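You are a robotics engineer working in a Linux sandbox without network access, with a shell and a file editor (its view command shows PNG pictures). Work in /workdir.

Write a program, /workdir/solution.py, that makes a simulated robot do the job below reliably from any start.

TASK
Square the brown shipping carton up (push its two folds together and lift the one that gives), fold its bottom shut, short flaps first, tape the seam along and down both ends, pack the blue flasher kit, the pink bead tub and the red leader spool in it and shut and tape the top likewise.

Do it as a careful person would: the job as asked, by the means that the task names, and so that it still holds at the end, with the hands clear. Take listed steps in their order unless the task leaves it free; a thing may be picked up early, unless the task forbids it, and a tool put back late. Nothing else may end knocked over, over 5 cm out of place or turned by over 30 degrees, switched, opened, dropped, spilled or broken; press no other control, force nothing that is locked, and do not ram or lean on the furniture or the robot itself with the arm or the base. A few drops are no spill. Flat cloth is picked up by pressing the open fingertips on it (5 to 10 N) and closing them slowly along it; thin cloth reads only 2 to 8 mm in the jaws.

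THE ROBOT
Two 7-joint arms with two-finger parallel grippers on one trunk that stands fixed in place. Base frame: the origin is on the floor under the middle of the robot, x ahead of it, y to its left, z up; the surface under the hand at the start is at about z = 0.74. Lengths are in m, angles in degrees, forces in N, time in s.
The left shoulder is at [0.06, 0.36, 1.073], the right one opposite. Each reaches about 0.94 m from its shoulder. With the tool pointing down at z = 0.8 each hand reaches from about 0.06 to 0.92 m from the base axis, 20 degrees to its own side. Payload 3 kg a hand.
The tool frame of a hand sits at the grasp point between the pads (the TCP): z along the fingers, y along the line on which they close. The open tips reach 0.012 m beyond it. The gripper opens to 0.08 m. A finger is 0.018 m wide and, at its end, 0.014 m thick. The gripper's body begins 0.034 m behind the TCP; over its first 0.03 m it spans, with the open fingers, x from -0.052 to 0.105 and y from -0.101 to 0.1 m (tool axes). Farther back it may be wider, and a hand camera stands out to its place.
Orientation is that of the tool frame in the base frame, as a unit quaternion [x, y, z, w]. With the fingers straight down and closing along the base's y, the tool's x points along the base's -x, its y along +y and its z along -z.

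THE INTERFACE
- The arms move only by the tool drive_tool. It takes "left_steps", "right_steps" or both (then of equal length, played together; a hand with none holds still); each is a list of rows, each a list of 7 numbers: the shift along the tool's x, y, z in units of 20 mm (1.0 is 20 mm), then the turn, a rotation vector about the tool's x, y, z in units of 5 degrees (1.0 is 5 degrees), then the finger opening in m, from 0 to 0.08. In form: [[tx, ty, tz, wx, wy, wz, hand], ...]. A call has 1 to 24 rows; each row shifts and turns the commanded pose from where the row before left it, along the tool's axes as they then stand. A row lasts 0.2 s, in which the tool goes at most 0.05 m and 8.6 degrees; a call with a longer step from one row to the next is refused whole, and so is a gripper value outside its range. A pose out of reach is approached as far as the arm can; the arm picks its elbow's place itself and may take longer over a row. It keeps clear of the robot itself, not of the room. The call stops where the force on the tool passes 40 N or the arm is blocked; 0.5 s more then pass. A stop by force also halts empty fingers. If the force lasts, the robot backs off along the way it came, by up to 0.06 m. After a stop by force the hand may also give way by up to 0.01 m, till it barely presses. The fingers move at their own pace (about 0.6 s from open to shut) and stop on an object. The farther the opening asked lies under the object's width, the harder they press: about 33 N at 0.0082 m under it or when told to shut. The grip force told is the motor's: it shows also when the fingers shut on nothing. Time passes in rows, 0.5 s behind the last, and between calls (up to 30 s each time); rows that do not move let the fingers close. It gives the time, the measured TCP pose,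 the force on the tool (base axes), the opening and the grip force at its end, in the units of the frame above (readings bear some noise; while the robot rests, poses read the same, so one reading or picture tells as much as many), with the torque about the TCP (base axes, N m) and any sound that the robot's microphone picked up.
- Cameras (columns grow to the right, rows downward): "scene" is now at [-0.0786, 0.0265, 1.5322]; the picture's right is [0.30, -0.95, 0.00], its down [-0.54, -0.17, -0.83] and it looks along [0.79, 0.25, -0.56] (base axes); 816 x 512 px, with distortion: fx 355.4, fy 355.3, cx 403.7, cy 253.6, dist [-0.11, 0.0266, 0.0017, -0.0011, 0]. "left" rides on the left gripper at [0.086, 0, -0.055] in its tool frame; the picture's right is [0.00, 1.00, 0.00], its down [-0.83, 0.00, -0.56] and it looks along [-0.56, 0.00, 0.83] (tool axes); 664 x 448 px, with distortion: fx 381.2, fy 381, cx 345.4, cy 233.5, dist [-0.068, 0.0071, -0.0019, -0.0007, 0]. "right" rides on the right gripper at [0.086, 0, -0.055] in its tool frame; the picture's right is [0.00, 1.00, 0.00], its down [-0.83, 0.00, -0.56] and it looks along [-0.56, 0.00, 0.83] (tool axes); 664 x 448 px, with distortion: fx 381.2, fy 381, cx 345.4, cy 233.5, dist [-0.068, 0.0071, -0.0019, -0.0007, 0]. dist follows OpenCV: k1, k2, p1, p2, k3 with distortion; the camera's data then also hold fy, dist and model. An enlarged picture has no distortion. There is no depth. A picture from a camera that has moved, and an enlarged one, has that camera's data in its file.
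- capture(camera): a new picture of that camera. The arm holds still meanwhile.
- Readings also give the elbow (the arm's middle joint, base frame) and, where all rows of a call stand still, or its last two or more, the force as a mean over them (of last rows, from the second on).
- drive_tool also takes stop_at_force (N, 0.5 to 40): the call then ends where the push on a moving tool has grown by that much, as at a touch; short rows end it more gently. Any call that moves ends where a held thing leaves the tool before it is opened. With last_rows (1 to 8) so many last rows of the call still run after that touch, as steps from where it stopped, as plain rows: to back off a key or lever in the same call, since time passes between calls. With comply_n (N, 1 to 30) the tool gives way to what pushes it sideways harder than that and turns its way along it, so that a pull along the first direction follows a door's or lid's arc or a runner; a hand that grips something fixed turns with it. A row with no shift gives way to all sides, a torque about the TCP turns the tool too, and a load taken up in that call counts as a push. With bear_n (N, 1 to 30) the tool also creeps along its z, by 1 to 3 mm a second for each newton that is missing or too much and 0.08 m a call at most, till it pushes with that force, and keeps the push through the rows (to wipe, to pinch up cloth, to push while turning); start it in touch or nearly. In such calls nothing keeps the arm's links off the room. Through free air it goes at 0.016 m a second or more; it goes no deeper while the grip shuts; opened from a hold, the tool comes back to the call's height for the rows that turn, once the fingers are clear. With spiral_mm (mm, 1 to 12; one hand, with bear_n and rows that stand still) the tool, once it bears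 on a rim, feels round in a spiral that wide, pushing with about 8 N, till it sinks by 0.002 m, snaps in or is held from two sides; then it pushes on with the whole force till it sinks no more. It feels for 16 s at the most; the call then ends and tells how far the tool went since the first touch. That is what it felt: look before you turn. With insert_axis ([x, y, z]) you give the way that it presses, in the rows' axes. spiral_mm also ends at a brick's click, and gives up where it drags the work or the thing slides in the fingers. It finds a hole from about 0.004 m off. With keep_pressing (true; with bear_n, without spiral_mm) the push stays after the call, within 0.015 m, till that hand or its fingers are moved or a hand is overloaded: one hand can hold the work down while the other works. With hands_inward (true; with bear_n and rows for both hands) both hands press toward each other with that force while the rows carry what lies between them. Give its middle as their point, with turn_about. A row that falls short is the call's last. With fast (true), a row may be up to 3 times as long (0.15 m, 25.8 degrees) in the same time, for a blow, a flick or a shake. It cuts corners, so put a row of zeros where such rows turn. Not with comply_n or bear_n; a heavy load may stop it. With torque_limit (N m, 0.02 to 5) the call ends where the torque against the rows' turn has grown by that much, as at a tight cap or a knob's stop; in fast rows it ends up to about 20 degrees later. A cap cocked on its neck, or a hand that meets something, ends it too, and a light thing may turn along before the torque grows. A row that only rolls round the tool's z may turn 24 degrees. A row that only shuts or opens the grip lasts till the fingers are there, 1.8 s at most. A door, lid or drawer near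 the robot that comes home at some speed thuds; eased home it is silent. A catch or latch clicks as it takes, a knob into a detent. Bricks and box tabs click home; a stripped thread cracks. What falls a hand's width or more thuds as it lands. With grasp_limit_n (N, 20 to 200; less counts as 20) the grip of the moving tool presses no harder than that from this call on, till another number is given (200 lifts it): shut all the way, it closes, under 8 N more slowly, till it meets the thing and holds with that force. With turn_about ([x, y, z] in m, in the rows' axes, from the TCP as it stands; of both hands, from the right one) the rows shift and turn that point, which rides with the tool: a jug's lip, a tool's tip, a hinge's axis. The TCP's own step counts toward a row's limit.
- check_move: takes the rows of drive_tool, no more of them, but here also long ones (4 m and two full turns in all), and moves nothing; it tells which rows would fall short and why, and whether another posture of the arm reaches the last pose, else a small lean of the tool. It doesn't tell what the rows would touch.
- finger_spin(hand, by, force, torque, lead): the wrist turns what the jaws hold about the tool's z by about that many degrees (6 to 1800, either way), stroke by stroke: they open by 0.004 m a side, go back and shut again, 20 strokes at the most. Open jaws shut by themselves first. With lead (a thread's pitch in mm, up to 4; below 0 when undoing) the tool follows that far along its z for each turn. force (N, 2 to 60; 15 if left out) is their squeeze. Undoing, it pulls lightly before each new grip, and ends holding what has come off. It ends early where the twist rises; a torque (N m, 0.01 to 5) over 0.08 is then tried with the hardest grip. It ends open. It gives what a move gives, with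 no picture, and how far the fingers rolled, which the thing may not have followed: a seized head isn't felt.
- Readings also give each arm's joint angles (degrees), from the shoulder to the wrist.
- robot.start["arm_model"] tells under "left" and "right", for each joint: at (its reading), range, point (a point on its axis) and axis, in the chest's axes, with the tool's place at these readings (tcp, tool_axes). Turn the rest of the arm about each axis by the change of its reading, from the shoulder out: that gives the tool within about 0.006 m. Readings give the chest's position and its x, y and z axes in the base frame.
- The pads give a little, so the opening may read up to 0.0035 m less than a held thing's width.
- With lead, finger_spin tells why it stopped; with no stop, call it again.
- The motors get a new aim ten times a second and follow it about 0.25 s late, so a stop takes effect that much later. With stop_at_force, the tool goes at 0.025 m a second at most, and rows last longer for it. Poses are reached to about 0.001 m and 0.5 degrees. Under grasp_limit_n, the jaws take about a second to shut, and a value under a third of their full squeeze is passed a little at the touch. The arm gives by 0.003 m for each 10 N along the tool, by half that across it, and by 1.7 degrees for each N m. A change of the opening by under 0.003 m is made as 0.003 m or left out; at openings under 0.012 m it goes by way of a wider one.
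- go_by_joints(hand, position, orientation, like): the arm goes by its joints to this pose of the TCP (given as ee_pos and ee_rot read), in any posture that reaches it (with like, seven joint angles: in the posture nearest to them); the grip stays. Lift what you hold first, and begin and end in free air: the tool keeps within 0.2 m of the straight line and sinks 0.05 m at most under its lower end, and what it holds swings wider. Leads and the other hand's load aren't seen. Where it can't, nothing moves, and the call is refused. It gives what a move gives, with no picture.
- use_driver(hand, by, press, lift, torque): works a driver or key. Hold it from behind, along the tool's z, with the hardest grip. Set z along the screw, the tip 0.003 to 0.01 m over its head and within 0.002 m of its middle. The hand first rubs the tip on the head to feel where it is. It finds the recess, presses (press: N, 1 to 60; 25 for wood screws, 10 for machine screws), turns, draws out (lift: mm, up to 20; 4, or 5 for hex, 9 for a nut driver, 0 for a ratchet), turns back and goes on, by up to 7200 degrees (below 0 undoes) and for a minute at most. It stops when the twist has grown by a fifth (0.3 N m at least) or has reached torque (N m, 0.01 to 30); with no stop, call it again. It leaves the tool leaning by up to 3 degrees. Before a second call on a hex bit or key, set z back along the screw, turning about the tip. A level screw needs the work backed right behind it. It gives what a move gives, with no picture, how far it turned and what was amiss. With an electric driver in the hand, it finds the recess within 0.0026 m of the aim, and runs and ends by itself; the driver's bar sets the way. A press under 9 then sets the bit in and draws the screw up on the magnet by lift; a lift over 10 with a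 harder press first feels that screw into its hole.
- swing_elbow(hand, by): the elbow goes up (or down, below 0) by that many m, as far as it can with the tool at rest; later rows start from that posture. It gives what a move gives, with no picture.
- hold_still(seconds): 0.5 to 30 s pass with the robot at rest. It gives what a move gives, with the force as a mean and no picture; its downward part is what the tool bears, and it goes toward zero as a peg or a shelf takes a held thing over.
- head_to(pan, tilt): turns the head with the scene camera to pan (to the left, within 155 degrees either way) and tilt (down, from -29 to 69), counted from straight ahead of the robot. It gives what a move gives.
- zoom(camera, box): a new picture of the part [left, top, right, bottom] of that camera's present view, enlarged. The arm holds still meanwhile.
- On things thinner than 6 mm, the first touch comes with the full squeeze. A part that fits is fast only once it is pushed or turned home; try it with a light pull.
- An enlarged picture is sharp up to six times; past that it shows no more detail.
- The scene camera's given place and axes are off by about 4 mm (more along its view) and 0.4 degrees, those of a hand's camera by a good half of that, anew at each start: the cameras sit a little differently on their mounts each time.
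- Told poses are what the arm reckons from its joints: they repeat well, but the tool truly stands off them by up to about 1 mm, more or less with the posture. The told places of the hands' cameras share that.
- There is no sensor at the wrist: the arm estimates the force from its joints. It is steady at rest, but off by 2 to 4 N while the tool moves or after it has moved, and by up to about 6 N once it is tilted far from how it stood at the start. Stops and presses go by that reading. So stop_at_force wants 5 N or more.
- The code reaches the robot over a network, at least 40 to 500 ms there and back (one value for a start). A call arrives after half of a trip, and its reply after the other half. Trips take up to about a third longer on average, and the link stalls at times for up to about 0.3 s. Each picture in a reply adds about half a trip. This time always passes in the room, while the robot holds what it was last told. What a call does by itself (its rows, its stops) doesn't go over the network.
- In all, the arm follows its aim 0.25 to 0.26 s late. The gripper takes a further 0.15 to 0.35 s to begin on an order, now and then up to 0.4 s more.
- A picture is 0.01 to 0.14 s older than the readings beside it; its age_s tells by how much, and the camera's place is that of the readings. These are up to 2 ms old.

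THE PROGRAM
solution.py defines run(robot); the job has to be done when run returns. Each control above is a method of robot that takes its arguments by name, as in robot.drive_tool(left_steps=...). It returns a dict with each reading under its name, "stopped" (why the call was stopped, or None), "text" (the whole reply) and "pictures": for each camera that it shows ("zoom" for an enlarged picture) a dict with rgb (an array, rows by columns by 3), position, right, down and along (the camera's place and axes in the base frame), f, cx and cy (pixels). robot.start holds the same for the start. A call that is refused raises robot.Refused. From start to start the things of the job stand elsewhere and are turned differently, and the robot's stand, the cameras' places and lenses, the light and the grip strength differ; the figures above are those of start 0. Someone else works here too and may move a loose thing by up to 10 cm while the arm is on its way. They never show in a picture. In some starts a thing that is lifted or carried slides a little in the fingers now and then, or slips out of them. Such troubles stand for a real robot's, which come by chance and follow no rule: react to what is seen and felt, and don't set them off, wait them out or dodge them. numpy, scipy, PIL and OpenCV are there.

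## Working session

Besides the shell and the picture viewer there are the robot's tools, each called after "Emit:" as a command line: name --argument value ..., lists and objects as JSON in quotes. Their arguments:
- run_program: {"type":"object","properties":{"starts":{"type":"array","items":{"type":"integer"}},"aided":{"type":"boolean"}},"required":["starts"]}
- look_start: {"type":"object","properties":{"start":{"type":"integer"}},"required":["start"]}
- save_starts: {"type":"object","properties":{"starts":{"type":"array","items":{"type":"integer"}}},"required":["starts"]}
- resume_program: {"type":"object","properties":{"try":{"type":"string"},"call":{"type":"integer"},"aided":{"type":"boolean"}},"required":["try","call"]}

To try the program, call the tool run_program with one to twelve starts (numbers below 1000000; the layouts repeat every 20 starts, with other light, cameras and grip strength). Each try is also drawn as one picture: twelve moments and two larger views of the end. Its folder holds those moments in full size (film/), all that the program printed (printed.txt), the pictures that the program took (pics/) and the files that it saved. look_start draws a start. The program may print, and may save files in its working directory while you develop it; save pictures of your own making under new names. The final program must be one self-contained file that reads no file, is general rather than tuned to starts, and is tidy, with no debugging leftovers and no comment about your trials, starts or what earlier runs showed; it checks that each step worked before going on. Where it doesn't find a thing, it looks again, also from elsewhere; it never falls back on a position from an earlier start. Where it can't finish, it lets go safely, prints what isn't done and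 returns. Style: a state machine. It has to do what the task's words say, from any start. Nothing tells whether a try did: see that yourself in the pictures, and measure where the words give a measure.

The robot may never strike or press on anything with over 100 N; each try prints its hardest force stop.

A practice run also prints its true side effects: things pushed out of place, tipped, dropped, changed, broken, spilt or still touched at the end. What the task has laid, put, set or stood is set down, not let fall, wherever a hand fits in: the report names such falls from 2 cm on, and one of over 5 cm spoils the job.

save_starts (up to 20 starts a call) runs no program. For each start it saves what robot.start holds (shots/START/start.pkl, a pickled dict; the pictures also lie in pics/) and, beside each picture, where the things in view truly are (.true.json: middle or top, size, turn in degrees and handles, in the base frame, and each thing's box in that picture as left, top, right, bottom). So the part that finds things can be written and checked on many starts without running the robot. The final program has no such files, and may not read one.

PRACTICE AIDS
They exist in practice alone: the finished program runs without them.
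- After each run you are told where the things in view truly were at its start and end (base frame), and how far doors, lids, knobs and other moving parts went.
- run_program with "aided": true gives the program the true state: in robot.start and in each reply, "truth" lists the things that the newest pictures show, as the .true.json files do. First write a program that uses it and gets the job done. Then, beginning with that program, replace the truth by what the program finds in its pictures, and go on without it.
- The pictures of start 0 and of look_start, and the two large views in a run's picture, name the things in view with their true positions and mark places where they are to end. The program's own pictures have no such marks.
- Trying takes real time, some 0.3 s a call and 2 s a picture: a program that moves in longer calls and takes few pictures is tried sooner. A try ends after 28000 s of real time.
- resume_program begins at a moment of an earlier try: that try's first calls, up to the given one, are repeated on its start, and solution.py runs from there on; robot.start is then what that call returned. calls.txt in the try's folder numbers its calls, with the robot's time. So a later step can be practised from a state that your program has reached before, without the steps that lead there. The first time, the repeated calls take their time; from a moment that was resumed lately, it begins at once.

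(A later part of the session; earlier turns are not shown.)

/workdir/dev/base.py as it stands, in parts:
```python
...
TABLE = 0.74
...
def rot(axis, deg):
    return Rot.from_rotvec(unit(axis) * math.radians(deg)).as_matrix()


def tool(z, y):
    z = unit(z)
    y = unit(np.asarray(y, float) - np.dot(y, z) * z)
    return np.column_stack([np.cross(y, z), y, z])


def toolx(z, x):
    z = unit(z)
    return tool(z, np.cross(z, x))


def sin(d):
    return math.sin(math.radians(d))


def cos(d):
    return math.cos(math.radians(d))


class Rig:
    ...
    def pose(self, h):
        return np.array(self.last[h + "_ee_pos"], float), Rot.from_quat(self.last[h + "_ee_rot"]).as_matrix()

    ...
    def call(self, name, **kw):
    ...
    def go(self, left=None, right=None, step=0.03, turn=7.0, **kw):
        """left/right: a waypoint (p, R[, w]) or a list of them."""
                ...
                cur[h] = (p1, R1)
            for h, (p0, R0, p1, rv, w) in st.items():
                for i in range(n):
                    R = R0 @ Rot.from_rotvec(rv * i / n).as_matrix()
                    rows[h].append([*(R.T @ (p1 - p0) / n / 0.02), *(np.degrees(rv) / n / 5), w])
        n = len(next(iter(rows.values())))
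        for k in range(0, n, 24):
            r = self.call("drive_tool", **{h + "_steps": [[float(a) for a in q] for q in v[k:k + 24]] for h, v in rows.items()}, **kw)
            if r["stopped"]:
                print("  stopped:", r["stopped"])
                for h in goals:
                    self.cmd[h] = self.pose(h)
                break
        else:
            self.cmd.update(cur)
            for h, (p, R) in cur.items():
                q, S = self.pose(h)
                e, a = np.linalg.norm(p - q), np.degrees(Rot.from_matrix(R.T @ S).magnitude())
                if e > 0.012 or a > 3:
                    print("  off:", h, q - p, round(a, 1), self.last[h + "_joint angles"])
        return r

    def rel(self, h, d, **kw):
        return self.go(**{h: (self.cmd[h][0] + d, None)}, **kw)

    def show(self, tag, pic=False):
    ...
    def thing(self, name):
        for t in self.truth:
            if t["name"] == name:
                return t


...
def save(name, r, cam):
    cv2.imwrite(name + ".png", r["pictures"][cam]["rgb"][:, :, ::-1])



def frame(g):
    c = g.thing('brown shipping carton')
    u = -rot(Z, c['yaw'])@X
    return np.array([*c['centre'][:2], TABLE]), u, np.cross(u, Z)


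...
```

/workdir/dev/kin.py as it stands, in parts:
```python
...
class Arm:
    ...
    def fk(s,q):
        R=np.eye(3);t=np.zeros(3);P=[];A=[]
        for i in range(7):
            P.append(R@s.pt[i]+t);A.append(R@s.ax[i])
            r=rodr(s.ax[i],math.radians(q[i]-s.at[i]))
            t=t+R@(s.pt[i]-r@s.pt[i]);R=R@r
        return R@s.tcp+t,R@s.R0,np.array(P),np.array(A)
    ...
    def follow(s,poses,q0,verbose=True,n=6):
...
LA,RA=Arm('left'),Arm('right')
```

Emit:
resume_program --try "031_start0" --call 10 --aided true

```text
start 0: the program ran to its end; ended at 93 s after 32 calls; force stops 0; side effects: tape gun is still touched; picture: runs/033_start0/film.png
truly, at the start (base frame, m): brown shipping carton middle [0.587, -0.047, 0.742], turned -85.0 degrees; blue flasher kit middle [0.748, 0.19, 0.755], turned 27.0 degrees; brown shipping carton inside top [0.543, -0.051, 0.818], turned -85.0 degrees; pink bead tub middle [0.622, 0.13, 0.757], turned -90.0 degrees; red leader spool middle [0.499, 0.186, 0.756], turned -101.0 degrees; brown shipping carton back wall middle [0.6, -0.196, 0.751], turned to 178.0 degrees (shut 90.0, open 0.0); brown shipping carton back bottom flap middle [0.512, -0.204, 0.751], turned to 0.0 degrees (shut 90.0, open 0.0); brown shipping carton back top flap middle [0.689, -0.189, 0.751], turned to 0.0 degrees (shut 90.0, open 0.0); brown shipping carton front bottom flap middle [0.499, -0.055, 0.742], turned to 0.0 degrees (shut 90.0, open 0.0); brown shipping carton left wall middle [0.584, -0.012, 0.748], turned to 2.0 degrees (shut 90.0, open 0.0); brown shipping carton left bottom flap middle [0.5, -0.019, 0.748], turned to 0.0 degrees (shut 90.0, open 0.0); brown shipping carton front top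 flap middle [0.676, -0.039, 0.742], turned to 0.0 degrees (shut 90.0, open 0.0); brown shipping carton left top flap middle [0.669, -0.005, 0.748], turned to 0.0 degrees (shut 90.0, open 0.0); red tape gun middle [0.625, -0.404, 0.769], turned 8.0 degrees; carton leaflet middle [0.955, -0.16, 0.873], turned -99.0 degrees
truly, at the end (base frame, m): brown shipping carton middle [0.56, -0.076, 0.742], turned -85.0 degrees; blue flasher kit middle [0.748, 0.19, 0.755], turned 27.0 degrees; brown shipping carton inside top [0.515, -0.08, 0.818], turned -85.0 degrees; pink bead tub middle [0.622, 0.13, 0.757], turned -90.0 degrees; red leader spool middle [0.499, 0.186, 0.756], turned -101.0 degrees; red tape gun middle [0.698, -0.1, 0.943], turned -127.0 degrees; brown shipping carton front top flap middle [0.648, -0.068, 0.742], turned to 0.1 degrees (shut 90.0, open 0.0); brown shipping carton left top flap middle [0.641, -0.034, 0.748], turned to 0.3 degrees (shut 90.0, open 0.0); brown shipping carton back top flap middle [0.661, -0.218, 0.751], turned to 0.0 degrees (shut 90.0, open 0.0); brown shipping carton left wall middle [0.557, -0.041, 0.748], turned to 2.0 degrees (shut 90.0, open 0.0); brown shipping carton back wall middle [0.573, -0.225, 0.751], turned to 178.0 degrees (shut 90.0, open 0.0); carton leaflet middle [0.955, -0.16, 0.873], turned -99.0 degrees; brown shipping carton left bottom flap middle [0.472, -0.048, 0.748], turned to 0.0 degrees (shut 90.0, open 0.0); brown shipping carton front bottom flap middle [0.471, -0.084, 0.742], turned to 0.0 degrees (shut 90.0, open 0.0); brown shipping carton back bottom flap middle [0.484, -0.233, 0.751], turned to 0.5 degrees (shut 90.0, open 0.0); brown shipping carton right bottom flap middle [0.491,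 -0.268, 0.744], turned to -0.1 degrees (shut 90.0, open 0.0)
truly, parts that move: brown shipping carton back wall turns from 90 (shut) to 0 (open) degrees: 178 at the start, 178 to 178 on the way, 178 at the end; brown shipping carton back bottom flap turns from 90 (shut) to 0 (open) degrees: 0 at the start, 0 to 0.5 on the way, 0.5 at the end; brown shipping carton back top flap turns from 90 (shut) to 0 (open) degrees: 0 at the start, 0 to 0 on the way, 0 at the end; brown shipping carton front bottom flap turns from 90 (shut) to 0 (open) degrees: 0 at the start, 0 to 0 on the way, 0 at the end; brown shipping carton left wall turns from 90 (shut) to 0 (open) degrees: 2 at the start, 2 to 2 on the way, 2 at the end; brown shipping carton left bottom flap turns from 90 (shut) to 0 (open) degrees: 0 at the start, 0 to 0 on the way, 0 at the end; brown shipping carton front top flap turns from 90 (shut) to 0 (open) degrees: 0 at the start, 0 to 0.1 on the way, 0.1 at the end; brown shipping carton left top flap turns from 90 (shut) to 0 (open) degrees: 0 at the start, 0 to 0.4 on the way, 0.3 at the end
 lbf=0 ltf=0 lw=2
3 25 FR [-1.9799  4.7   ] [-0.81, 0.49, 0.15] 
4 s FR [-1.5556  4.8   ] [-0.64, 0.3, 0.04] 
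8 40 FR [0.6364 3.4   ] [-0.44, 0.13, 0.05] 
9 s FR [-1.4849  5.2   ] [-0.13, 0.33, 0.17] 
  off: right [0.0005 0.0005 0.0191] 1.2 [0.3, 92.1, 42.3, 27.0, 33.8, 113.0, 115.4]
13 48 FR [ 0.2828 22.6   ] [-1.08, 0.42, -0.11] 
  off: right [0.0004 0.0017 0.0201] 1.1 [-8.3, 72.3, 30.8, 62.3, 41.2, 105.5, 99.6]
14 s FR [-9.3338 19.3   ] [-0.03, -0.37, 0.13] 
18 -35 FR [-0.2828 -3.1   ] [-0.38, 0.24, 0.19] 
19 s FR [-0.5657 -2.7   ] [-0.32, 0.39, 0.02] 
23 -60 FR [-1.7678 -2.4   ] [-0.46, 0.16, 0.27] 
24 s FR [ 0.0707 -2.    ] [-0.44, 0.27, -0.09] 
28 -20 FR [-0.2121 -1.9   ] [-0.46, 0.13, 0.14] 
29 s FR [ 1.5556 -0.8   ] [-0.65, -0.07, -0.23] 
  off: right [-0.2112 -0.0693  0.0007] 33.6 [-5.2, 84.8, 40.1, 25.0, 39.5, 122.6, 79.8]
{'stopped': None, 'text': "t: 92.3\nleft_ee_pos: [0.4505, 0.2995, 1.0994]\nleft_ee_rot: [-0.001, 1.0, 0.0, 0.0]\nleft_force: [1.8, 1.9, -1.0]\nleft_torque: [-0.22, 0.31, -0.07]\nleft_gripper_width: 0.08\nleft_grip_force: 0.0\nleft_joint angles: [5.7, -28.2, 2.8, 142.7, 1.5, 65.5, 7.6]\nleft_elbow: [-0.017, 0.3638, 1.39]\nright_ee_pos: [0.6892, -0.1089, 0.9815]\nright_ee_rot: [-0.308, -0.637, -0.235, 0.666]\nright_force: [2.4, -2.9, -2.4]\nright_torque: [-0.4, 0.1, -0.09]\nright_gripper_width: 0.0221\nright_grip_force: 32.7\nright_joint angles: [-5.2, 84.8, 40.1, 25.0, 39.5, 122.6, 79.8]\nright_elbow: [0.3841, -0.336, 1.039]\nright hand out of reach, approached as far as the arm can: row 7 (row 7: the arm is stretched; short by 0.024 m and 4.0 degrees)\nright joints allow a turn about the tool's z of: [40.0, -300.0]\nchest position: [0.0001, -0.0, 1.0731]\nchest axes: [[1.0, 0.0, -0.0001], [0.0, 1.0, 0.0], [0.0001, 0.0, 1.0]]\nhead pan, tilt: [0.1, 50.1]", 't': 92.3, 'right_ee_pos': [0.6892, -0.1089, 0.9815], 'right_ee_rot': [-0.308, -0.637, -0.235, 0.666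], 'right_force': [2.4, -2.9, -2.4], 'right_torque': [-0.4, 0.1, -0.09], 'right_gripper_width': 0.0221, 'right_grip_force': 32.7, 'right_joint angles': [-5.2, 84.8, 40.1, 25.0, 39.5, 122.6, 79.8], 'right_elbow': [0.3841, -0.336, 1.039], 'right hand out of reach, approached as far as the arm can': 'row 7 (row 7: the arm is stretched; short by 0.024 m and 4.0 degrees)', "right joints allow a turn about the tool's z of": [40.0, -300.0], 'chest position': [0.0001, -0.0, 1.0731], 'chest axes': [[1.0, 0.0, -0.0001], [0.0, 1.0, 0.0], [0.0001, 0.0, 1.0]], 'head pan, tilt': [0.1, 50.1]}
```

```bash
cd /workdir; cat > dev/mont.py <<'E'
import sys,cv2,numpy as np
out=sys.argv[1]; cols=int(sys.argv[2]); fs=sys.argv[3:]
ims=[cv2.imread(f) for f in fs]
h=max(i.shape[0] for i in ims); w=max(i.shape[1] for i in ims)
t=[]
for f,i in zip(fs,ims):
    a=np.zeros((h,w,3),np.uint8); a[:i.shape[0],:i.shape[1]]=i
    cv2.putText(a,f.split('/')[-1],(5,22),0,0.7,(0,255,255),2); t.append(a)
while len(t)%cols: t.append(np.zeros((h,w,3),np.uint8))
m=np.vstack([np.hstack(t[k:k+cols]) for k in range(0,len(t),cols)])
s=min(1,1400/m.shape[1],1000/m.shape[0])
cv2.imwrite(out,cv2.resize(m,None,fx=s,fy=s,interpolation=cv2.INTER_AREA))
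E
python dev/mont.py /tmp/m.png 3 runs/033_start0/a?.png
```

```text
(no output)
```

View /tmp/m.png

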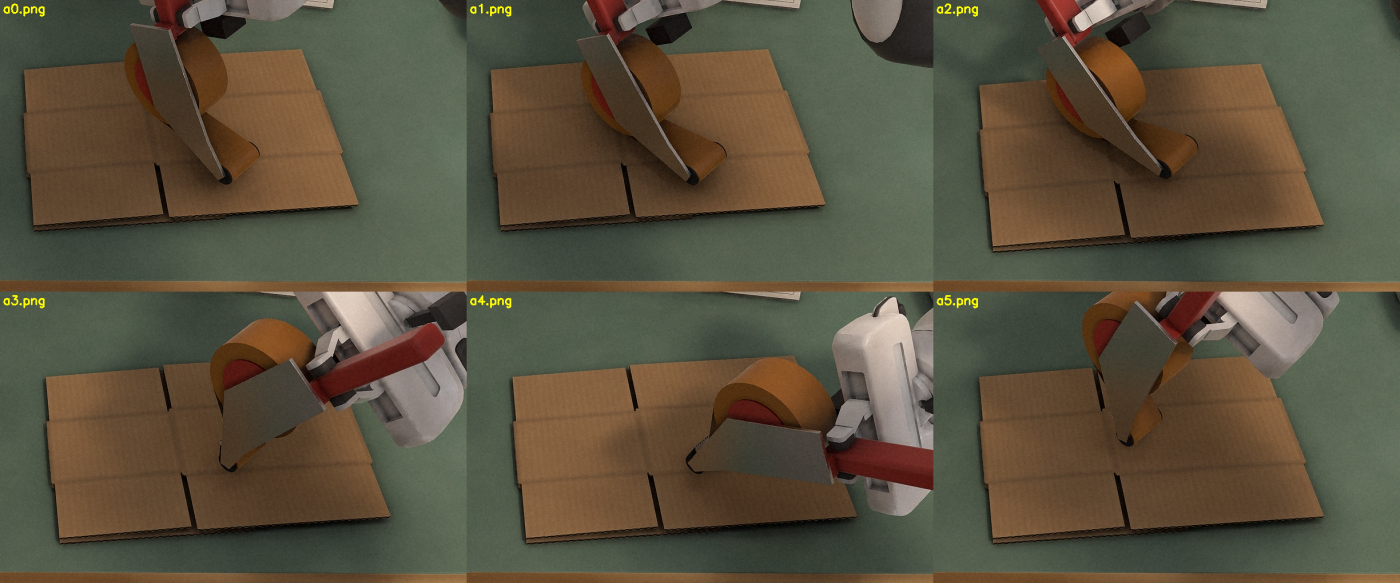

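```bash
cd /workdir; cat >> dev/base.py <<'E'


def flap_grip(O, u, side, th, a=40, h=0.125, cam=-1):
    w = np.cross(u, Z)
    s = -u*cos(th)+Z*sin(th)
    p = O+u*side*0.1105+s*h+0.003*Z+w*(-0.1255+0.008)
    return p, toolx(w*sin(a)-s*cos(a), cam*w)


def stand_path(O, u, p, R, end, yaw=0, n=9, lift=0.003):
    w = np.cross(u, Z)
    E = O+0.1255*w
    E1 = end-0.078*(rot(Z, yaw)@w)
    out = []
    for k in np.linspace(0, 1, n+1)[1:]:
        Q = rot(Z, yaw*k)@rot(u, 90*k)
        out.append((E+(E1-E)*k+lift*Z+Q@(p-E), Q@R))
    return out
E
cat > dev/k4.py <<'E'
from kin import *
for name,arm,side,q0 in (('R/r',RA,-1,[15,0,4,122,0,57,19]),('L/l',LA,1,[7,2,5,126,0,52,12]),('L/r',LA,-1,[7,2,5,126,0,52,12]),('R/l',RA,1,[15,0,4,122,0,57,19])):
  for O in ([0.40,-0.05],[0.48,-0.05],[0.58,-0.08]):
    for yaw in (-21,0,14):
      u=rot(Z,yaw)@Y; O3=np.array([*O,TABLE]); w=np.cross(u,Z)
      p,R=flap_grip(O3,u,side,85)
      path=[(p-0.04*R[:,2],R),(p,R)]+stand_path(O3,u,p,R,np.array([0.5,-0.05,TABLE]),n=4)
      o=arm.follow(path,q0,verbose=False)
      print(name,O,yaw,'err %.3f'%max(x[1] for x in o),'margin %.0f'%min(x[3] for x in o),np.round(o[0][0]).astype(int),np.round(o[-1][0]).astype(int),np.round(arm.fk(o[0][0])[2][5],2))
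E
cd dev; python k4.py
```

```text
R/r [0.4, -0.05] -21 err 0.000 margin 0 [ 16 -64  95 174  50  37  74] [-37  27  53 111  12  90  42] [ 0.05 -0.15  1.03]
R/r [0.4, -0.05] 0 err 0.361 margin 0 [123 -99  59 174  15  92  89] [-117  -62  104   83   51  131  -12] [-0.11 -0.42  1.18]
R/r [0.4, -0.05] 14 err 0.392 margin 0 [100 -99  50 174  15  76  57] [-122  -67  105   68   48  134  -20] [-0.1  -0.35  1.21]
R/r [0.48, -0.05] -21 err 0.000 margin 2 [ -8 -48  92 172  32  14  73] [-38  28  53 111  12  90  42] [ 0.12 -0.15  1.03]
R/r [0.48, -0.05] 0 err 0.122 margin 0 [-18 -35  72 174  -6 -21  67] [-117  -63  103   83   52  131  -12] [ 0.2  -0.2   1.06]
R/r [0.48, -0.05] 14 err 0.060 margin 0 [ -6  -1  41 174  13 -33   9] [ 26  41 -12  72  13 117   6] [ 0.23 -0.24  1.02]
R/r [0.58, -0.08] -21 err 0.000 margin 6 [-39 -38  89 168  -7  -3  85] [-108  -52  100  105   57  123    3] [ 0.24 -0.19  1.04]
R/r [0.58, -0.08] 0 err 0.018 margin 0 [-69 -28  96 172 -15 -33  54] [  1  32  16  88  10 107  23] [ 0.26 -0.29  1.02]
R/r [0.58, -0.08] 14 err 0.027 margin 0 [ 23   7 -10 169  -8 -33  11] [-10  49  43  72 -12 117  26] [ 0.28 -0.31  1.  ]
L/l [0.4, -0.05] -21 err 0.047 margin 0 [-17 -37  81 174 -13 -19  61] [ 28  74  18  13  -9 142  11] [0.18 0.18 1.05]
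L/l [0.4, -0.05] 0 err 0.000 margin 4 [ -2 -43  89 168  11  15  73] [-118  -68  106   63   60  136   -3] [0.1  0.12 1.05]
L/l [0.4, -0.05] 14 err 0.000 margin 12 [ -6 -54  96 155  26  35  74] [-110  -62  105   82   63  131    5] [0.07 0.04 1.05]
L/l [0.48, -0.05] -21 err 0.011 margin 2 [-46 -35  92 169 -22 -26  57] [ 27  71  16  20  -7 139  11] [0.24 0.21 1.03]
L/l [0.48, -0.05] 0 err 0.000 margin 11 [-25 -37  89 163 -15   5  81] [-118  -68  106   63   61  136   -3] [0.19 0.12 1.06]
L/l [0.48, -0.05] 14 err 0.000 margin 15 [-25 -38  95 153  -5  24  88] [-110  -62  105   82   63  131    5] [0.17 0.05 1.06]
L/l [0.58, -0.08] -21 err 0.014 margin 0 [   1   11   31  139 -118   16  119] [ 23  60  20  41  -7 130  13] [0.41 0.15 1.09]
L/l [0.58, -0.08] 0 err 0.000 margin 0 [ 26   8  20 141 -85  33 119] [ 27  43  -1  69  18 115  21] [0.34 0.08 1.09]
L/l [0.58, -0.08] 14 err 0.000 margin 0 [ 43  12  12 134 -68  45 119] [ 46  37 -30  85  37 111  20] [0.31 0.01 1.09]
L/r [0.4, -0.05] -21 err 0.077 margin 15 [-21 -40 104 148  -3   9  71] [-124  -63  149   38   39  131   12] [0.1  0.01 1.05]
L/r [0.4, -0.05] 0 err 0.063 margin 0 [ 62  21  17 122 -62  54 119] [ 29  64  25  38   9 117  47] [ 0.16 -0.12  1.09]
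L/r [0.4, -0.05] 14 err 0.046 margin 0 [ 84  28  -8 109 -44  58 119] [ 29  77  29  14  11 121  59] [ 0.18 -0.17  1.09]
L/r [0.48, -0.05] -21 err 0.068 margin 0 [ 25  14  42 137 -88  39 118] [ 38  65  21  33   2 127  31] [ 0.23 -0.02  1.09]
L/r [0.48, -0.05] 0 err 0.061 margin 3 [ 65  22   5 119 -62  47 116] [ 29  68  28  32   6 120  48] [ 0.23 -0.11  1.09]
L/r [0.48, -0.05] 14 err 0.044 margin 8 [ 84  32 -17 105 -41  52 111] [ 26  67  25  33  15 114  56] [ 0.25 -0.17  1.08]
L/r [0.58, -0.08] -21 err 0.068 margin 10 [ 50  20   7 124 -84  28 108] [ 38  65  19  34   4 127  30] [ 0.32 -0.04  1.08]
L/r [0.58, -0.08] 0 err 0.061 margin 18 [ 76  32 -16 106 -50  39 101] [ 29  68  29  33   6 119  48] [ 0.32 -0.13  1.07]
L/r [0.58, -0.08] 14 err 0.045 margin 13 [ 84  45 -27  89 -29  49  96] [ 28  75  31  19   9 120  59] [ 0.33 -0.19  1.07]
R/l [0.4, -0.05] -21 err 0.000 margin 0 [ 55  13  17 133 -61  52 119] [ 44  48 -31  69  55 110  39] [0.2  0.05 1.1 ]
R/l [0.4, -0.05] 0 err 0.000 margin 15 [-16 -45 101 155  21  10  72] [-122  -71  108   50   82  136   24] [ 0.1  -0.05  1.03]
R/l [0.4, -0.05] 14 err 0.000 margin 6 [ -9 -37  96 167  15  -6  66] [-122  -72  109   43   76  140   15] [ 0.1  -0.12  1.03]
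R/l [0.48, -0.05] -21 err 0.000 margin 0 [ 73  17 -11 128 -59  43 119] [ 44  48 -30  69  54 109  39] [0.27 0.05 1.09]
R/l [0.48, -0.05] 0 err 0.000 margin 0 [ 17   8  43 143 -86  36 119] [ 25  52  10  55  23 113  40] [ 0.25 -0.03  1.09]
R/l [0.48, -0.05] 14 err 0.000 margin 11 [-32 -34  98 163  -7 -14  71] [-122  -72  109   43   76  140   15] [ 0.19 -0.12  1.03]
R/l [0.58, -0.08] -21 err 0.000 margin 0 [ 80  23 -31 124 -55  31 119] [ 44  48 -31  69  55 109  39] [0.36 0.01 1.08]
R/l [0.58, -0.08] 0 err 0.000 margin 0 [ 30  11  16 137 -93  27 119] [ 18  53  22  56  15 111  44] [ 0.35 -0.07  1.09]
R/l [0.58, -0.08] 14 err 0.000 margin 0 [ -12    9   52  143 -115   21  119] [ 21  58  29  49   4 119  38] [ 0.35 -0.12  1.09]
```

```bash
cd /workdir/dev; cat k3.py; python - <<'E'
from kin import *
print(RA.pt, RA.ax, RA.at, RA.tcp, sep='\n')
E
```

```text
from kin import *
qR=S['right_joint angles']
RO=np.array([-0.1815,-0.033,0.0])
def gun(P,T,lean):
    xg=-Z*cos(lean)-T*sin(lean); yg=-T*cos(lean)+Z*sin(lean)
    R=np.column_stack([-xg,yg,np.cross(-xg,yg)])
    return P-R@RO,R
for C,H in ((np.array([0.48,-0.05,0.74]),0.18),(np.array([0.48,-0.05,0.74]),0.108)):
  for az in (180,210,240,270):
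    T=rot(Z,az)@X
    print('H',H,'az',az)
    P=[(np.array([0.52,-0.35,1.05]),tool(-Z,Y)),gun(C-0.13*T+(H+0.05)*Z,T,0),gun(C-0.122*T+(H-0.05)*Z,T,-30),gun(C+H*Z,T,10),gun(C+0.122*T+(H-0.05)*Z,T,60)]
    RA.follow(P,qR)
[[ 0.06   -0.36    1.0731]
 [ 0.06   -0.36    1.0731]
 [ 0.0582 -0.3605  1.3891]
 [ 0.136  -0.3331  1.3896]
 [ 0.4838 -0.2108  1.2541]
 [ 0.4838 -0.2108  1.2541]
 [ 0.5668 -0.1816  1.1471]]
[[ 0.      0.      1.    ]
 [-0.2648  0.9643  0.    ]
 [-0.0057 -0.0016  1.    ]
 [-0.3319  0.9433 -0.0004]
 [ 0.7974  0.2803 -0.5344]
 [-0.332   0.9433 -0.0006]
 [ 0.0002 -0.0006 -1.    ]]
[ 15.36  -0.34   4.03 122.64  -0.01  57.7   19.28]
[ 0.5669 -0.1817  1.0471]
```

```bash
cd /workdir; python - <<'E'
s=open('dev/base.py').read()
s=s.replace("""            if r["stopped"]:
                print("  stopped:", r["stopped"])
                for h in goals:
                    self.cmd[h] = self.pose(h)
                break
""","""            short = [l for l in r["text"].split("\\n") if "out of reach" in l]
            if r["stopped"] or short:
                print("  stopped:", r["stopped"], short)
                for h in goals:
                    self.cmd[h] = self.pose(h)
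                break
""")
s+='''

def squeeze(C, u, side, a, half, t=65):
    w = np.cross(u, Z)
    n = u*side
    R = toolx(-n*sin(t)+(-Z*cos(a)+w*sin(a))*cos(t), -w*cos(a)-Z*sin(a))
    tip = np.array([0, -0.014*np.sign(R[:, 1]@n), 0.012])
    return C+n*half-R@tip, R, 0.0
'''
open('dev/base.py','w').write(s)
E
cat > dev/e3.py <<'E'
def run(robot):
    g = Rig(robot)
    g.show('free',True)
    O,u,w=frame(g); th=83
    h=0.135
    C=O+h*Z-u*h*cos(th)/sin(th)-0.035*w
    both=lambda C,a,half: dict(left=squeeze(C,u,1,a,half),right=squeeze(C,u,-1,a,half))
    g.rel('right',0.15*Z-0.03*u)
    g.go(**both(C+0.12*Z,10,0.15)); g.go(**both(C,10,0.125)); g.show('pre')
    g.go(**both(C,10,0.1115),step=0.003); g.show('sq',True)
    E=O+0.1255*w; E1=np.array([0.5,-0.08,TABLE])-0.078*w
    def at(k):
        return both(E+(E1-E)*k+0.003*Z*min(1,k*10)+rot(u,90*k)@(C-E),10-88*k,0.1115)
    for k0 in (0,0.25,0.5,0.75):
        ps=[at(k0+k) for k in np.linspace(0,0.25,11)[1:]]
        g.go(left=[p['left'] for p in ps],right=[p['right'] for p in ps]); g.show(f'k{k0}',True)
    print(g.last['left_joint angles'],g.last['right_joint angles'])
    C1=E1+0.003*Z+rot(u,90)@(C-E)
    g.go(**both(C1-0.003*Z,-78,0.1115),step=0.002)
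    g.go(**both(C1-0.003*Z,-78,0.135),step=0.005); g.show('open',True)
    g.go(**both(C1+0.1*Z,-40,0.2))
    g.go(left=([0.45,0.30,1.1],tool(-Z,Y)),right=([0.45,-0.35,1.1],tool(-Z,Y))); g.show('end',True)
    for t in g.truth:
        if 'flap' in t['name'] or 'wall' in t['name']: print(t['name'][22:],t['centre'],t['size'],t['pivot'],t['axis'])
E
cat dev/base.py dev/e3.py > solution.py
```

```text
(no output)
```

Emit:
resume_program --try "025_start0" --call 44 --aided true

```text
start 0: the program crashed; ended at 113 s after 20 calls; force stops 0; side effects: none; picture: runs/034_start0/film.png
truly, at the start (base frame, m): brown shipping carton middle [0.587, -0.047, 0.742], turned -85.0 degrees; blue flasher kit middle [0.748, 0.19, 0.755], turned 27.0 degrees; brown shipping carton inside top [0.543, -0.051, 0.818], turned -85.0 degrees; pink bead tub middle [0.622, 0.13, 0.757], turned -90.0 degrees; red leader spool middle [0.499, 0.186, 0.756], turned -101.0 degrees; brown shipping carton back wall middle [0.6, -0.196, 0.751], turned to 178.0 degrees (shut 90.0, open 0.0); brown shipping carton back bottom flap middle [0.512, -0.204, 0.751], turned to 0.0 degrees (shut 90.0, open 0.0); brown shipping carton back top flap middle [0.689, -0.189, 0.751], turned to 0.0 degrees (shut 90.0, open 0.0); brown shipping carton front bottom flap middle [0.499, -0.055, 0.742], turned to 0.0 degrees (shut 90.0, open 0.0); brown shipping carton left wall middle [0.584, -0.012, 0.748], turned to 2.0 degrees (shut 90.0, open 0.0); brown shipping carton left bottom flap middle [0.5, -0.019, 0.748], turned to 0.0 degrees (shut 90.0, open 0.0); brown shipping carton front top flap middle [0.676, -0.039, 0.742], turned to 0.0 degrees (shut 90.0, open 0.0); brown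 shipping carton left top flap middle [0.669, -0.005, 0.748], turned to 0.0 degrees (shut 90.0, open 0.0); red tape gun middle [0.625, -0.404, 0.769], turned 8.0 degrees; carton leaflet middle [0.955, -0.16, 0.873], turned -99.0 degrees
truly, at the end (base frame, m): brown shipping carton middle [0.427, -0.085, 0.866], turned -84.0 degrees; blue flasher kit middle [0.748, 0.19, 0.755], turned 27.0 degrees; brown shipping carton inside top [0.504, -0.077, 0.911], turned -84.0 degrees; pink bead tub middle [0.622, 0.13, 0.757], turned -90.0 degrees; red leader spool middle [0.499, 0.186, 0.756], turned -101.0 degrees; brown shipping carton right bottom flap middle [0.515, -0.2, 0.951], turned to -0.0 degrees (shut 90.0, open 0.0); brown shipping carton right wall middle [0.516, -0.2, 0.866], turned to 81.1 degrees (shut 90.0, open 0.0); brown shipping carton front bottom flap middle [0.427, -0.085, 0.955], turned to 0.0 degrees (shut 90.0, open 0.0); brown shipping carton left bottom flap middle [0.493, 0.023, 0.951], turned to 0.0 degrees (shut 90.0, open 0.0); brown shipping carton back bottom flap middle [0.581, -0.092, 0.955], turned to 0.0 degrees (shut 90.0, open 0.0); brown shipping carton right top flap middle [0.515, -0.2, 0.782], turned to -0.0 degrees (shut 90.0, open 0.0); brown shipping carton left wall middle [0.493, 0.023, 0.866], turned to 81.1 degrees (shut 90.0, open 0.0); brown shipping carton back wall middle [0.581, -0.092, 0.866], turned to 98.9 degrees (shut 90.0, open 0.0); red tape gun middle [0.625, -0.405, 0.769], turned 7.0 degrees; brown shipping carton front top flap middle [0.428, -0.085, 0.778], turned to 1.4 degrees (shut 90.0, open 0.0); brown shipping carton left top flap middle [0.493, 0.023, 0.782], turned to 0.0 degrees (shut 90.0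, open 0.0)
truly, parts that move: brown shipping carton back wall turns from 90 (shut) to 0 (open) degrees: 178 at the start, 97.4 to 178 on the way, 98.9 at the end; brown shipping carton back bottom flap turns from 90 (shut) to 0 (open) degrees: 0 at the start, 0 to 0 on the way, 0 at the end; brown shipping carton back top flap turns from 90 (shut) to 0 (open) degrees: 0 at the start, 0 to 0 on the way, 0 at the end; brown shipping carton front bottom flap turns from 90 (shut) to 0 (open) degrees: 0 at the start, 0 to 0 on the way, 0 at the end; brown shipping carton left wall turns from 90 (shut) to 0 (open) degrees: 2 at the start, 2 to 82.6 on the way, 81.1 at the end; brown shipping carton left bottom flap turns from 90 (shut) to 0 (open) degrees: 0 at the start, 0 to 0 on the way, 0 at the end; brown shipping carton front top flap turns from 90 (shut) to 0 (open) degrees: 0 at the start, 0 to 1.5 on the way, 1.4 at the end; brown shipping carton left top flap turns from 90 (shut) to 0 (open) degrees: 0 at the start, 0 to 0 on the way, 0 at the end
[1] free: FL [1.4 0.2 0.2] FR [-0.3 -0.3  0.2] | C[0.591, -0.082, 0.742] y-85 t0 bbf=0 btf=0 bw=97 fbf=0 ftf=0 lbf=0 ltf=0 lw=83 rbf=-0 rtf=-0 rw=83
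[4] pre: FL [0.7 2.6 2.3] FR [-0.2 -0.7  2.5] | C[0.591, -0.082, 0.742] y-85 t0 bbf=0 btf=0 bw=97 fbf=0 ftf=0 lbf=0 ltf=0 lw=83 rbf=-0 rtf=-0 rw=83
[6] sq: FL [1.5 4.4 1.7] FR [ 0.2 -3.2 -1.3] | C[0.591, -0.082, 0.742] y-85 t0 bbf=0 btf=0 bw=98 fbf=0 ftf=0 lbf=0 ltf=0 lw=82 rbf=-0 rtf=-0 rw=82
[8] k0: FL [0.4 5.7 1.1] FR [ 2.5 -4.5 -0.3] | C[0.526, -0.085, 0.793] y-85 t23 bbf=0 btf=0 bw=98 fbf=0 ftf=0 lbf=0 ltf=0 lw=82 rbf=-0 rtf=-0 rw=82
[10] k0.25: FL [2.5 4.3 1.1] FR [ 1.1 -2.2  0.9] | C[0.481, -0.087, 0.833] y-85 t45 bbf=0 btf=0 bw=98 fbf=0 ftf=0 lbf=0 ltf=0 lw=82 rbf=-0 rtf=-0 rw=82
[12] k0.5: FL [2.3 5.2 0.3] FR [ 3.  -5.5  1. ] | C[0.453, -0.086, 0.855] y-85 t65 bbf=0 btf=0 bw=97 fbf=0 ftf=2 lbf=0 ltf=0 lw=83 rbf=-0 rtf=-0 rw=83
[14] k0.75: FL [2.5 4.7 1.5] FR [ 1.7 -3.6  0.5] | C[0.428, -0.085, 0.867] y-85 t88 bbf=0 btf=0 bw=99 fbf=0 ftf=1 lbf=0 ltf=0 lw=81 rbf=-0 rtf=-0 rw=81
[-17.4, 41.2, 34.3, 114.7, 67.2, 72.3, 23.5] [0.2, 41.7, -7.0, 101.8, 60.4, 109.0, 17.4]
[17] open: FL [2.6 1.4 1.6] FR [ 1.4 -0.3  2.8] | C[0.427, -0.085, 0.866] y-84 t90 bbf=0 btf=0 bw=99 fbf=0 ftf=1 lbf=0 ltf=0 lw=81 rbf=-0 rtf=-0 rw=81
[20] end: FL [ 0.6  0.8 -1.3] FR [-0.7  0.2 -0.5] | C[0.427, -0.085, 0.866] y-84 t90 bbf=0 btf=0 bw=99 fbf=0 ftf=1 lbf=0 ltf=0 lw=81 rbf=-0 rtf=-0 rw=81
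Traceback (most recent call last):
  File "solution.py", line 253, in run
    if 'flap' in t['name'] or 'wall' in t['name']: print(t['name'][22:],t['centre'],t['size'],t['pivot'],t['axis'])
                                                                                    ~^^^^^^^^
KeyError: 'size'
```

View /workdir/runs/034_start0/film.png

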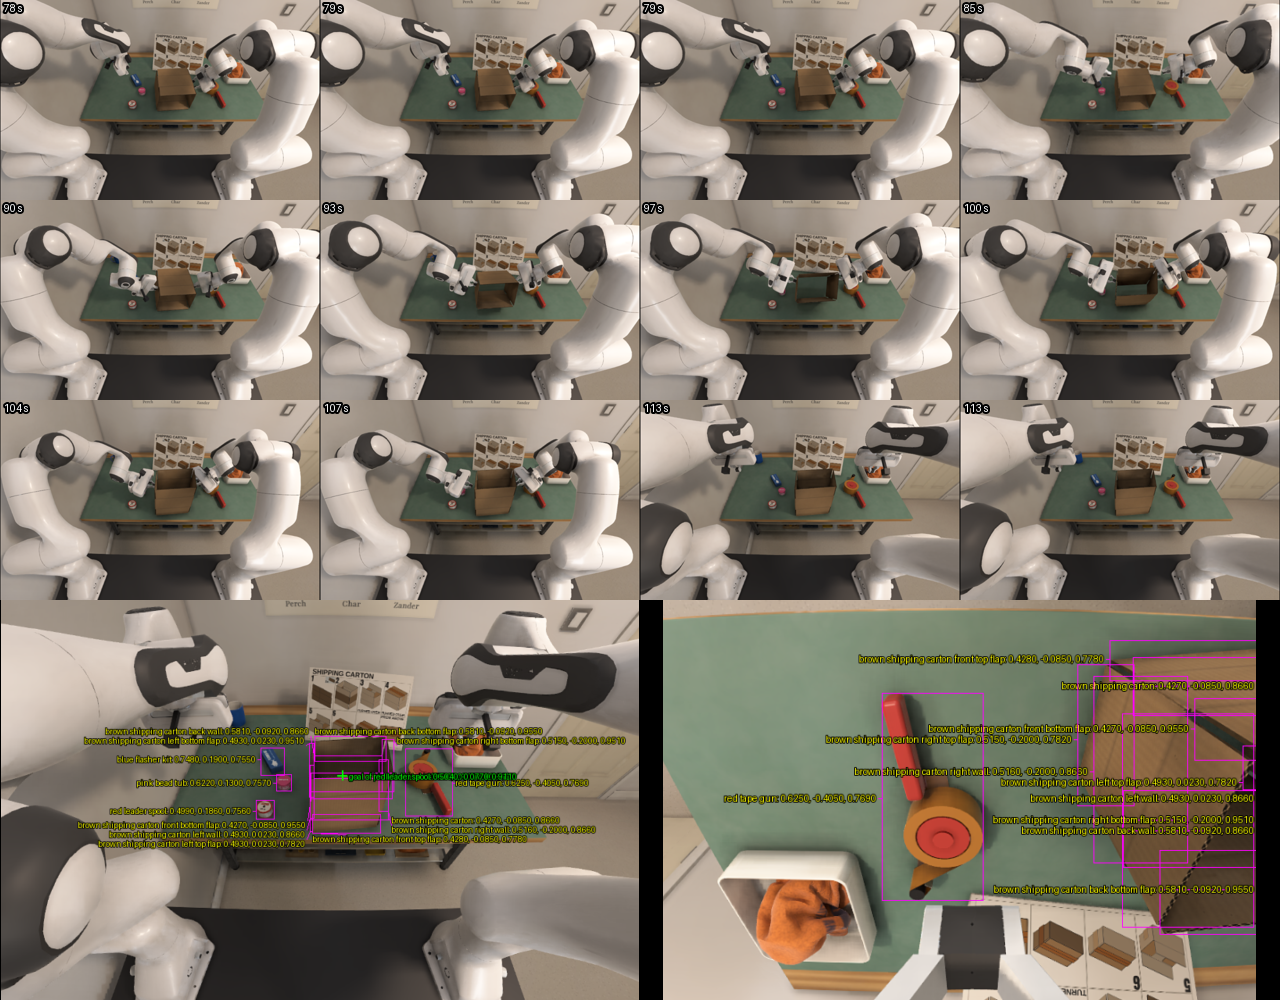

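```bash
cd /workdir; python - <<'E'
import json,glob
f=sorted(glob.glob('runs/034_start0/pics/*'))
print(f[-4:])
for t in json.load(open('shots/0/pics/000_scene.true.json'))['things']:
    if 'flap' in t['name'] or 'wall' in t['name']: print(t)
E
cat > dev/col.py <<'E'
from base import *
def _box(lo,hi,s=0.004):
    ax=[np.linspace(a,b,max(2,int((b-a)/s)+1)) for a,b in zip(lo,hi)]
    P=np.stack(np.meshgrid(*ax,indexing='ij'),-1).reshape(-1,3)
    return P[(np.isclose(P,lo)|np.isclose(P,hi)).any(1)]
def hand(gap=0):
    g=gap/2
    f=np.vstack([_box([-0.009,g,-0.006],[0.009,g+0.014,0.012],0.003),_box([-0.0105,g+0.003,-0.034],[0.0105,g+0.026,-0.018]),_box([-0.01,g,-0.018],[0.01,g+0.019,-0.006])])
    cam=_box([-0.016,-0.021,-0.009],[0.016,0.021,0.009])@np.array([[0.826,0,0.563],[0,1,0],[-0.563,0,0.826]])+[0.093,0,-0.068]
    a=np.linspace(0,6.28,40)
    l7=np.array([[0.046*math.cos(t),0.046*math.sin(t),z] for t in a for z in np.linspace(-0.11,-0.26,20)])
    return dict(finger=np.vstack([f,f*[1,-1,1]]),body=np.vstack([_box([-0.02,-0.102,-0.06],[0.02,0.102,-0.034]),_box([-0.032,-0.102,-0.11],[0.032,0.102,-0.06],0.006)]),
        black=_box([-0.053,-0.02,-0.082],[-0.03,0.02,-0.046]),cam=np.vstack([cam,_box([0.03,-0.015,-0.11],[0.09,0.015,-0.085])]),l7=l7)
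def sd(P,c,R,h):
    q=np.abs((P-c)@R)-h
    return (np.linalg.norm(np.maximum(q,0),axis=1)+np.minimum(q.max(1),0)).min()
def plates(H,ang):
    """Carton frame: x=w (away), y=u (left); H = height of the upper crease; ang=(left,right,near,far) inward flap angles."""
    out={}
    for name,n,half,ln,dz,a in (('L',Y,0.1117,0.075,-0.003,ang[0]),('R',-Y,0.1117,0.075,-0.003,ang[1]),('N',-X,0.0767,0.11,0.001,ang[2]),('F',X,0.0767,0.11,0.001,ang[3])):
        t=np.cross(Z,n)
        out['w'+name]=(n*half+Z*(H+dz)/2,np.column_stack([n,t,Z]),np.array([0.0018,ln,(H+dz)/2]))
        e=Z*cos(a)-n*sin(a)
        out['f'+name]=(n*half+Z*(H+dz)+e*0.0375,np.column_stack([np.cross(t,e),t,e]),np.array([0.0018,ln-0.003,0.0375]))
    out['table']=(-Z*0.05,np.eye(3),np.array([1,1,0.05]))
    return out
def check(p,R,gap,pl,lim=0.012):
    s=[]
    for k,P in hand(gap).items():
        W=P@R.T+p
        for n,b in pl.items():
            d=sd(W,*b)
            if d<lim: s.append('%s-%s %.0f'%(k,n,d*1000))
    return ', '.join(s)
E
cat > dev/c1.py <<'E'
from col import *
H=0.1765
for t,a,off,r in ((35,0,0,0.045),(35,-30,-0.02,0.045),(40,-30,-0.02,0.04),(30,-35,-0.03,0.045),(40,0,0,0.035),(45,0,0,0.03),(35,-45,-0.04,0.045)):
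    print(t,a,off,r)
    for al in (60,90,115,135):
        n=Y
        R=rot(Y,-a)@toolx(-Z*cos(t)-n*sin(t),-X)
        e=Z*cos(al)-n*sin(al); nn=n*cos(al)+Z*sin(al)
        Q=n*0.1117+Z*(H-0.003)+e*r+nn*0.0018+off*X
        F=hand()['finger']@R.T
        F=F[hand()['finger'][:,2]>0.011]
        tip=F[np.argmin(F@nn)]; tip=R@((R.T@tip)*[0,1,1]); tip=tip+nn*((F@nn).min()-tip@nn)
        print('   ',al,check(Q-tip,R,0,plates(H,(al,al,0,0))))
E
cd dev; python c1.py
```

```text
['runs/034_start0/pics/083_scene.json', 'runs/034_start0/pics/083_scene.png', 'runs/034_start0/pics/086_scene.json', 'runs/034_start0/pics/086_scene.png']
{'name': 'brown shipping carton back wall', 'centre': [0.6, -0.196, 0.751], 'moves': 'turns', 'axis': [-1.0, -0.09, 0.0], 'pivot': [0.61, -0.306, 0.749], 'now': 178.0, 'shut_open': [90.0, 0.0], 'box': [518, 351, 610, 401]}
{'name': 'brown shipping carton back bottom flap', 'centre': [0.512, -0.204, 0.751], 'handles': [[0.485, -0.242, 0.751]], 'moves': 'turns', 'axis': [0.09, -1.0, 0.0], 'pivot': [0.55, -0.201, 0.751], 'now': 0.0, 'shut_open': [90.0, 0.0], 'box': [520, 381, 615, 429]}
{'name': 'brown shipping carton back top flap', 'centre': [0.689, -0.189, 0.751], 'handles': [[0.718, -0.186, 0.751]], 'moves': 'turns', 'axis': [-0.09, 1.0, 0.0], 'pivot': [0.651, -0.192, 0.751], 'now': 0.0, 'shut_open': [90.0, 0.0], 'box': [518, 332, 599, 368]}
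{'name': 'brown shipping carton front bottom flap', 'centre': [0.499, -0.055, 0.742], 'handles': [[0.466, -0.022, 0.742]], 'moves': 'turns', 'axis': [-0.09, 1.0, 0.0], 'pivot': [0.537, -0.051, 0.742], 'now': 0.0, 'shut_open': [90.0, 0.0], 'box': [460, 385, 550, 419]}
{'name': 'brown shipping carton left wall', 'centre': [0.584, -0.012, 0.748], 'moves': 'turns', 'axis': [-1.0, -0.09, 0.0], 'pivot': [0.591, -0.087, 0.749], 'now': 2.0, 'shut_open': [90.0, 0.0], 'box': [462, 346, 521, 384]}
{'name': 'brown shipping carton left bottom flap', 'centre': [0.5, -0.019, 0.748], 'handles': [[0.472, -0.046, 0.749]], 'moves': 'turns', 'axis': [0.09, -1.0, 0.03], 'pivot': [0.538, -0.016, 0.748], 'now': 0.0, 'shut_open': [90.0, 0.0], 'box': [461, 374, 521, 410]}
{'name': 'brown shipping carton front top flap', 'centre': [0.676, -0.039, 0.742], 'handles': [[0.706, -0.037, 0.742]], 'moves': 'turns', 'axis': [0.09, -1.0, 0.0], 'pivot': [0.638, -0.043, 0.742], 'now': 0.0, 'shut_open': [90.0, 0.0], 'box': [466, 336, 521, 355]}
{'name': 'brown shipping carton left top flap', 'centre': [0.669, -0.005, 0.748], 'handles': [[0.699, -0.002, 0.748]], 'moves': 'turns', 'axis': [-0.09, 1.0, -0.03], 'pivot': [0.631, -0.008, 0.748], 'now': 0.0, 'shut_open': [90.0, 0.0], 'box': [466, 328, 518, 355]}
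35 0 0 0.045
    60 finger-fL 0
    90 finger-fL -0, cam-fN -0
    115 finger-wL 11, finger-fL -0, body-wL 7, body-fL 7, cam-fN -1
    135 finger-wL -1, finger-fL -2, body-wL 1, body-fL 2, cam-fN -1
35 -30 -0.02 0.045
    60 finger-fL 0, black-fF 4
    90 finger-fL -0, black-fF 1, l7-fF 9
    115 finger-wL 9, finger-fL -0, body-wL -0, body-fL -1, body-fF 4, black-wL 1, black-fL -1, black-fF 1, cam-fN 2, l7-fF 0
    135 finger-wL -1, finger-fL -2, body-wL -1, body-fL -2, body-fF -2, black-wL -2, black-fL -2, black-fF 1, cam-fN -1, l7-fF 4
40 -30 -0.02 0.04
    60 finger-fL 0, black-fF 6
    90 finger-fL -0, black-fF 2
    115 finger-wL 4, finger-fL -1, body-wL 1, body-fL 2, body-fF 5, black-wL -1, black-fL -0, black-fF 2, cam-fN 6, l7-fF 10
    135 finger-wL -1, finger-fL -2, body-wL -1, body-fL -2, body-fF -1, black-wL -1, black-fL -2, black-fF 6, cam-fN -0
30 -35 -0.03 0.045
    60 finger-fL -0
    90 finger-fL -0, black-fF 5, l7-fF 1
    115 finger-wL 12, finger-fL 0, body-wL -1, body-fL -1, body-fF 1, black-wL 4, black-fL -1, black-fF 5, cam-fN 8, l7-fF -1
    135 finger-wL 0, finger-fL -2, body-wL -2, body-fL -2, body-fF -2, black-wL -1, black-fL -2, black-fF 5, cam-fN -1, l7-fF -2
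40 0 0 0.035
    60 finger-fL 0
    90 finger-fL 0, cam-fN 1
    115 finger-wL 3, finger-fL 0, cam-fN -0
    135 finger-wL -1, finger-fL -1, body-wL 10, body-fL 11, cam-fN 3
45 0 0 0.03
    60 finger-fL 0
    90 finger-fL -0, cam-fN 6
    115 finger-wL 2, finger-fL 0, cam-fN 7
    135 finger-wL -1, finger-fL -0
35 -45 -0.04 0.045
    60 finger-fL 0
    90 finger-fL -0, body-wL 9, body-fL 9, body-fF -0, black-wL 5, black-fL 0, black-fF 9, l7-fF -1
    115 finger-wL 6, finger-fL -1, body-wL -2, body-fL -2, body-fF -2, black-wL -2, black-fL -2, black-fF 9, l7-fF -1
    135 finger-wL -2, finger-fL -1, body-wL -1, body-fL -2, body-fF -2, black-wL -2, black-fL -2, black-wF 9, black-fF 9, cam-fN 5, l7-fF 1
```

```bash
cd /workdir; tail -2 runs/034_start0/calls.txt; cat >> dev/base.py <<'E'


def standing(g):
    """centre on the table, u (along the front wall), w, theta"""
    c = g.thing('brown shipping carton'); b = g.thing('brown shipping carton back wall')
    u = -rot(Z, c['yaw'])@X
    C = (np.array(c['centre'])+np.array(b['centre']))/2
    C[2] = TABLE
    return C, u, np.cross(u, Z), 180-b['now']


def flap_tip(Hh, n, al, r, t, cam, gap=0.0, lift=0):
    """y-tilted shut fingers on the outside of a flap hinged at Hh with outward normal n."""
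    R = toolx(-Z*cos(t)-n*sin(t), cam)
    e = Z*cos(al)-n*sin(al); nn = n*cos(al)+Z*sin(al)
    s = np.sign(R[:, 1]@n)
    tips = [R@np.array([0, k*0.014, 0.012]) for k in (-1, 1)]
    d = min(q@nn for q in tips)
    mid = R@np.array([0, 0, 0.012])
    return Hh+e*r+nn*(0.0018+lift+mid@nn-d)-mid, R, gap
E
cat > dev/e3.py <<'E'
def run(robot):
    g = Rig(robot)
    g.show('free',True)
    C,u,w,th=standing(g); print(C,u,th)
    v=w*sin(th)-u*cos(th); n=np.cross(Z,v)
    H=C+0.1735*Z
    both=lambda al,r=0.033,lift=0: dict(left=flap_tip(H+0.1117*u,n,al,r,45,-v,0,lift),right=flap_tip(H-0.1117*u,-n,al,r,45,-v,0,lift))
    def arc(a0,a1,lift=0):
        ps=[both(a,lift=lift) for a in np.linspace(a0,a1,int(abs(a1-a0)/6)+2)[1:]]
        g.go(left=[p['left'] for p in ps],right=[p['right'] for p in ps])
    g.go(**both(0,0.12,0.03)); g.go(**both(0,0.033,0.01)); g.show('pre')
    a0=0
    for a in (30,60,90,110,125):
        arc(a0,a); g.show(f'at {a}',True)
        if a==110: save('a0',g.call('zoom',camera='scene',box=[320,150,560,300]),'zoom')
        a0=max(0,a-75); arc(a,a0,0.003); g.show('rel',True)
E
cat dev/base.py dev/e3.py > solution.py
```

```text
63 112.6 s drive_tool
64 113.0 s capture
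```

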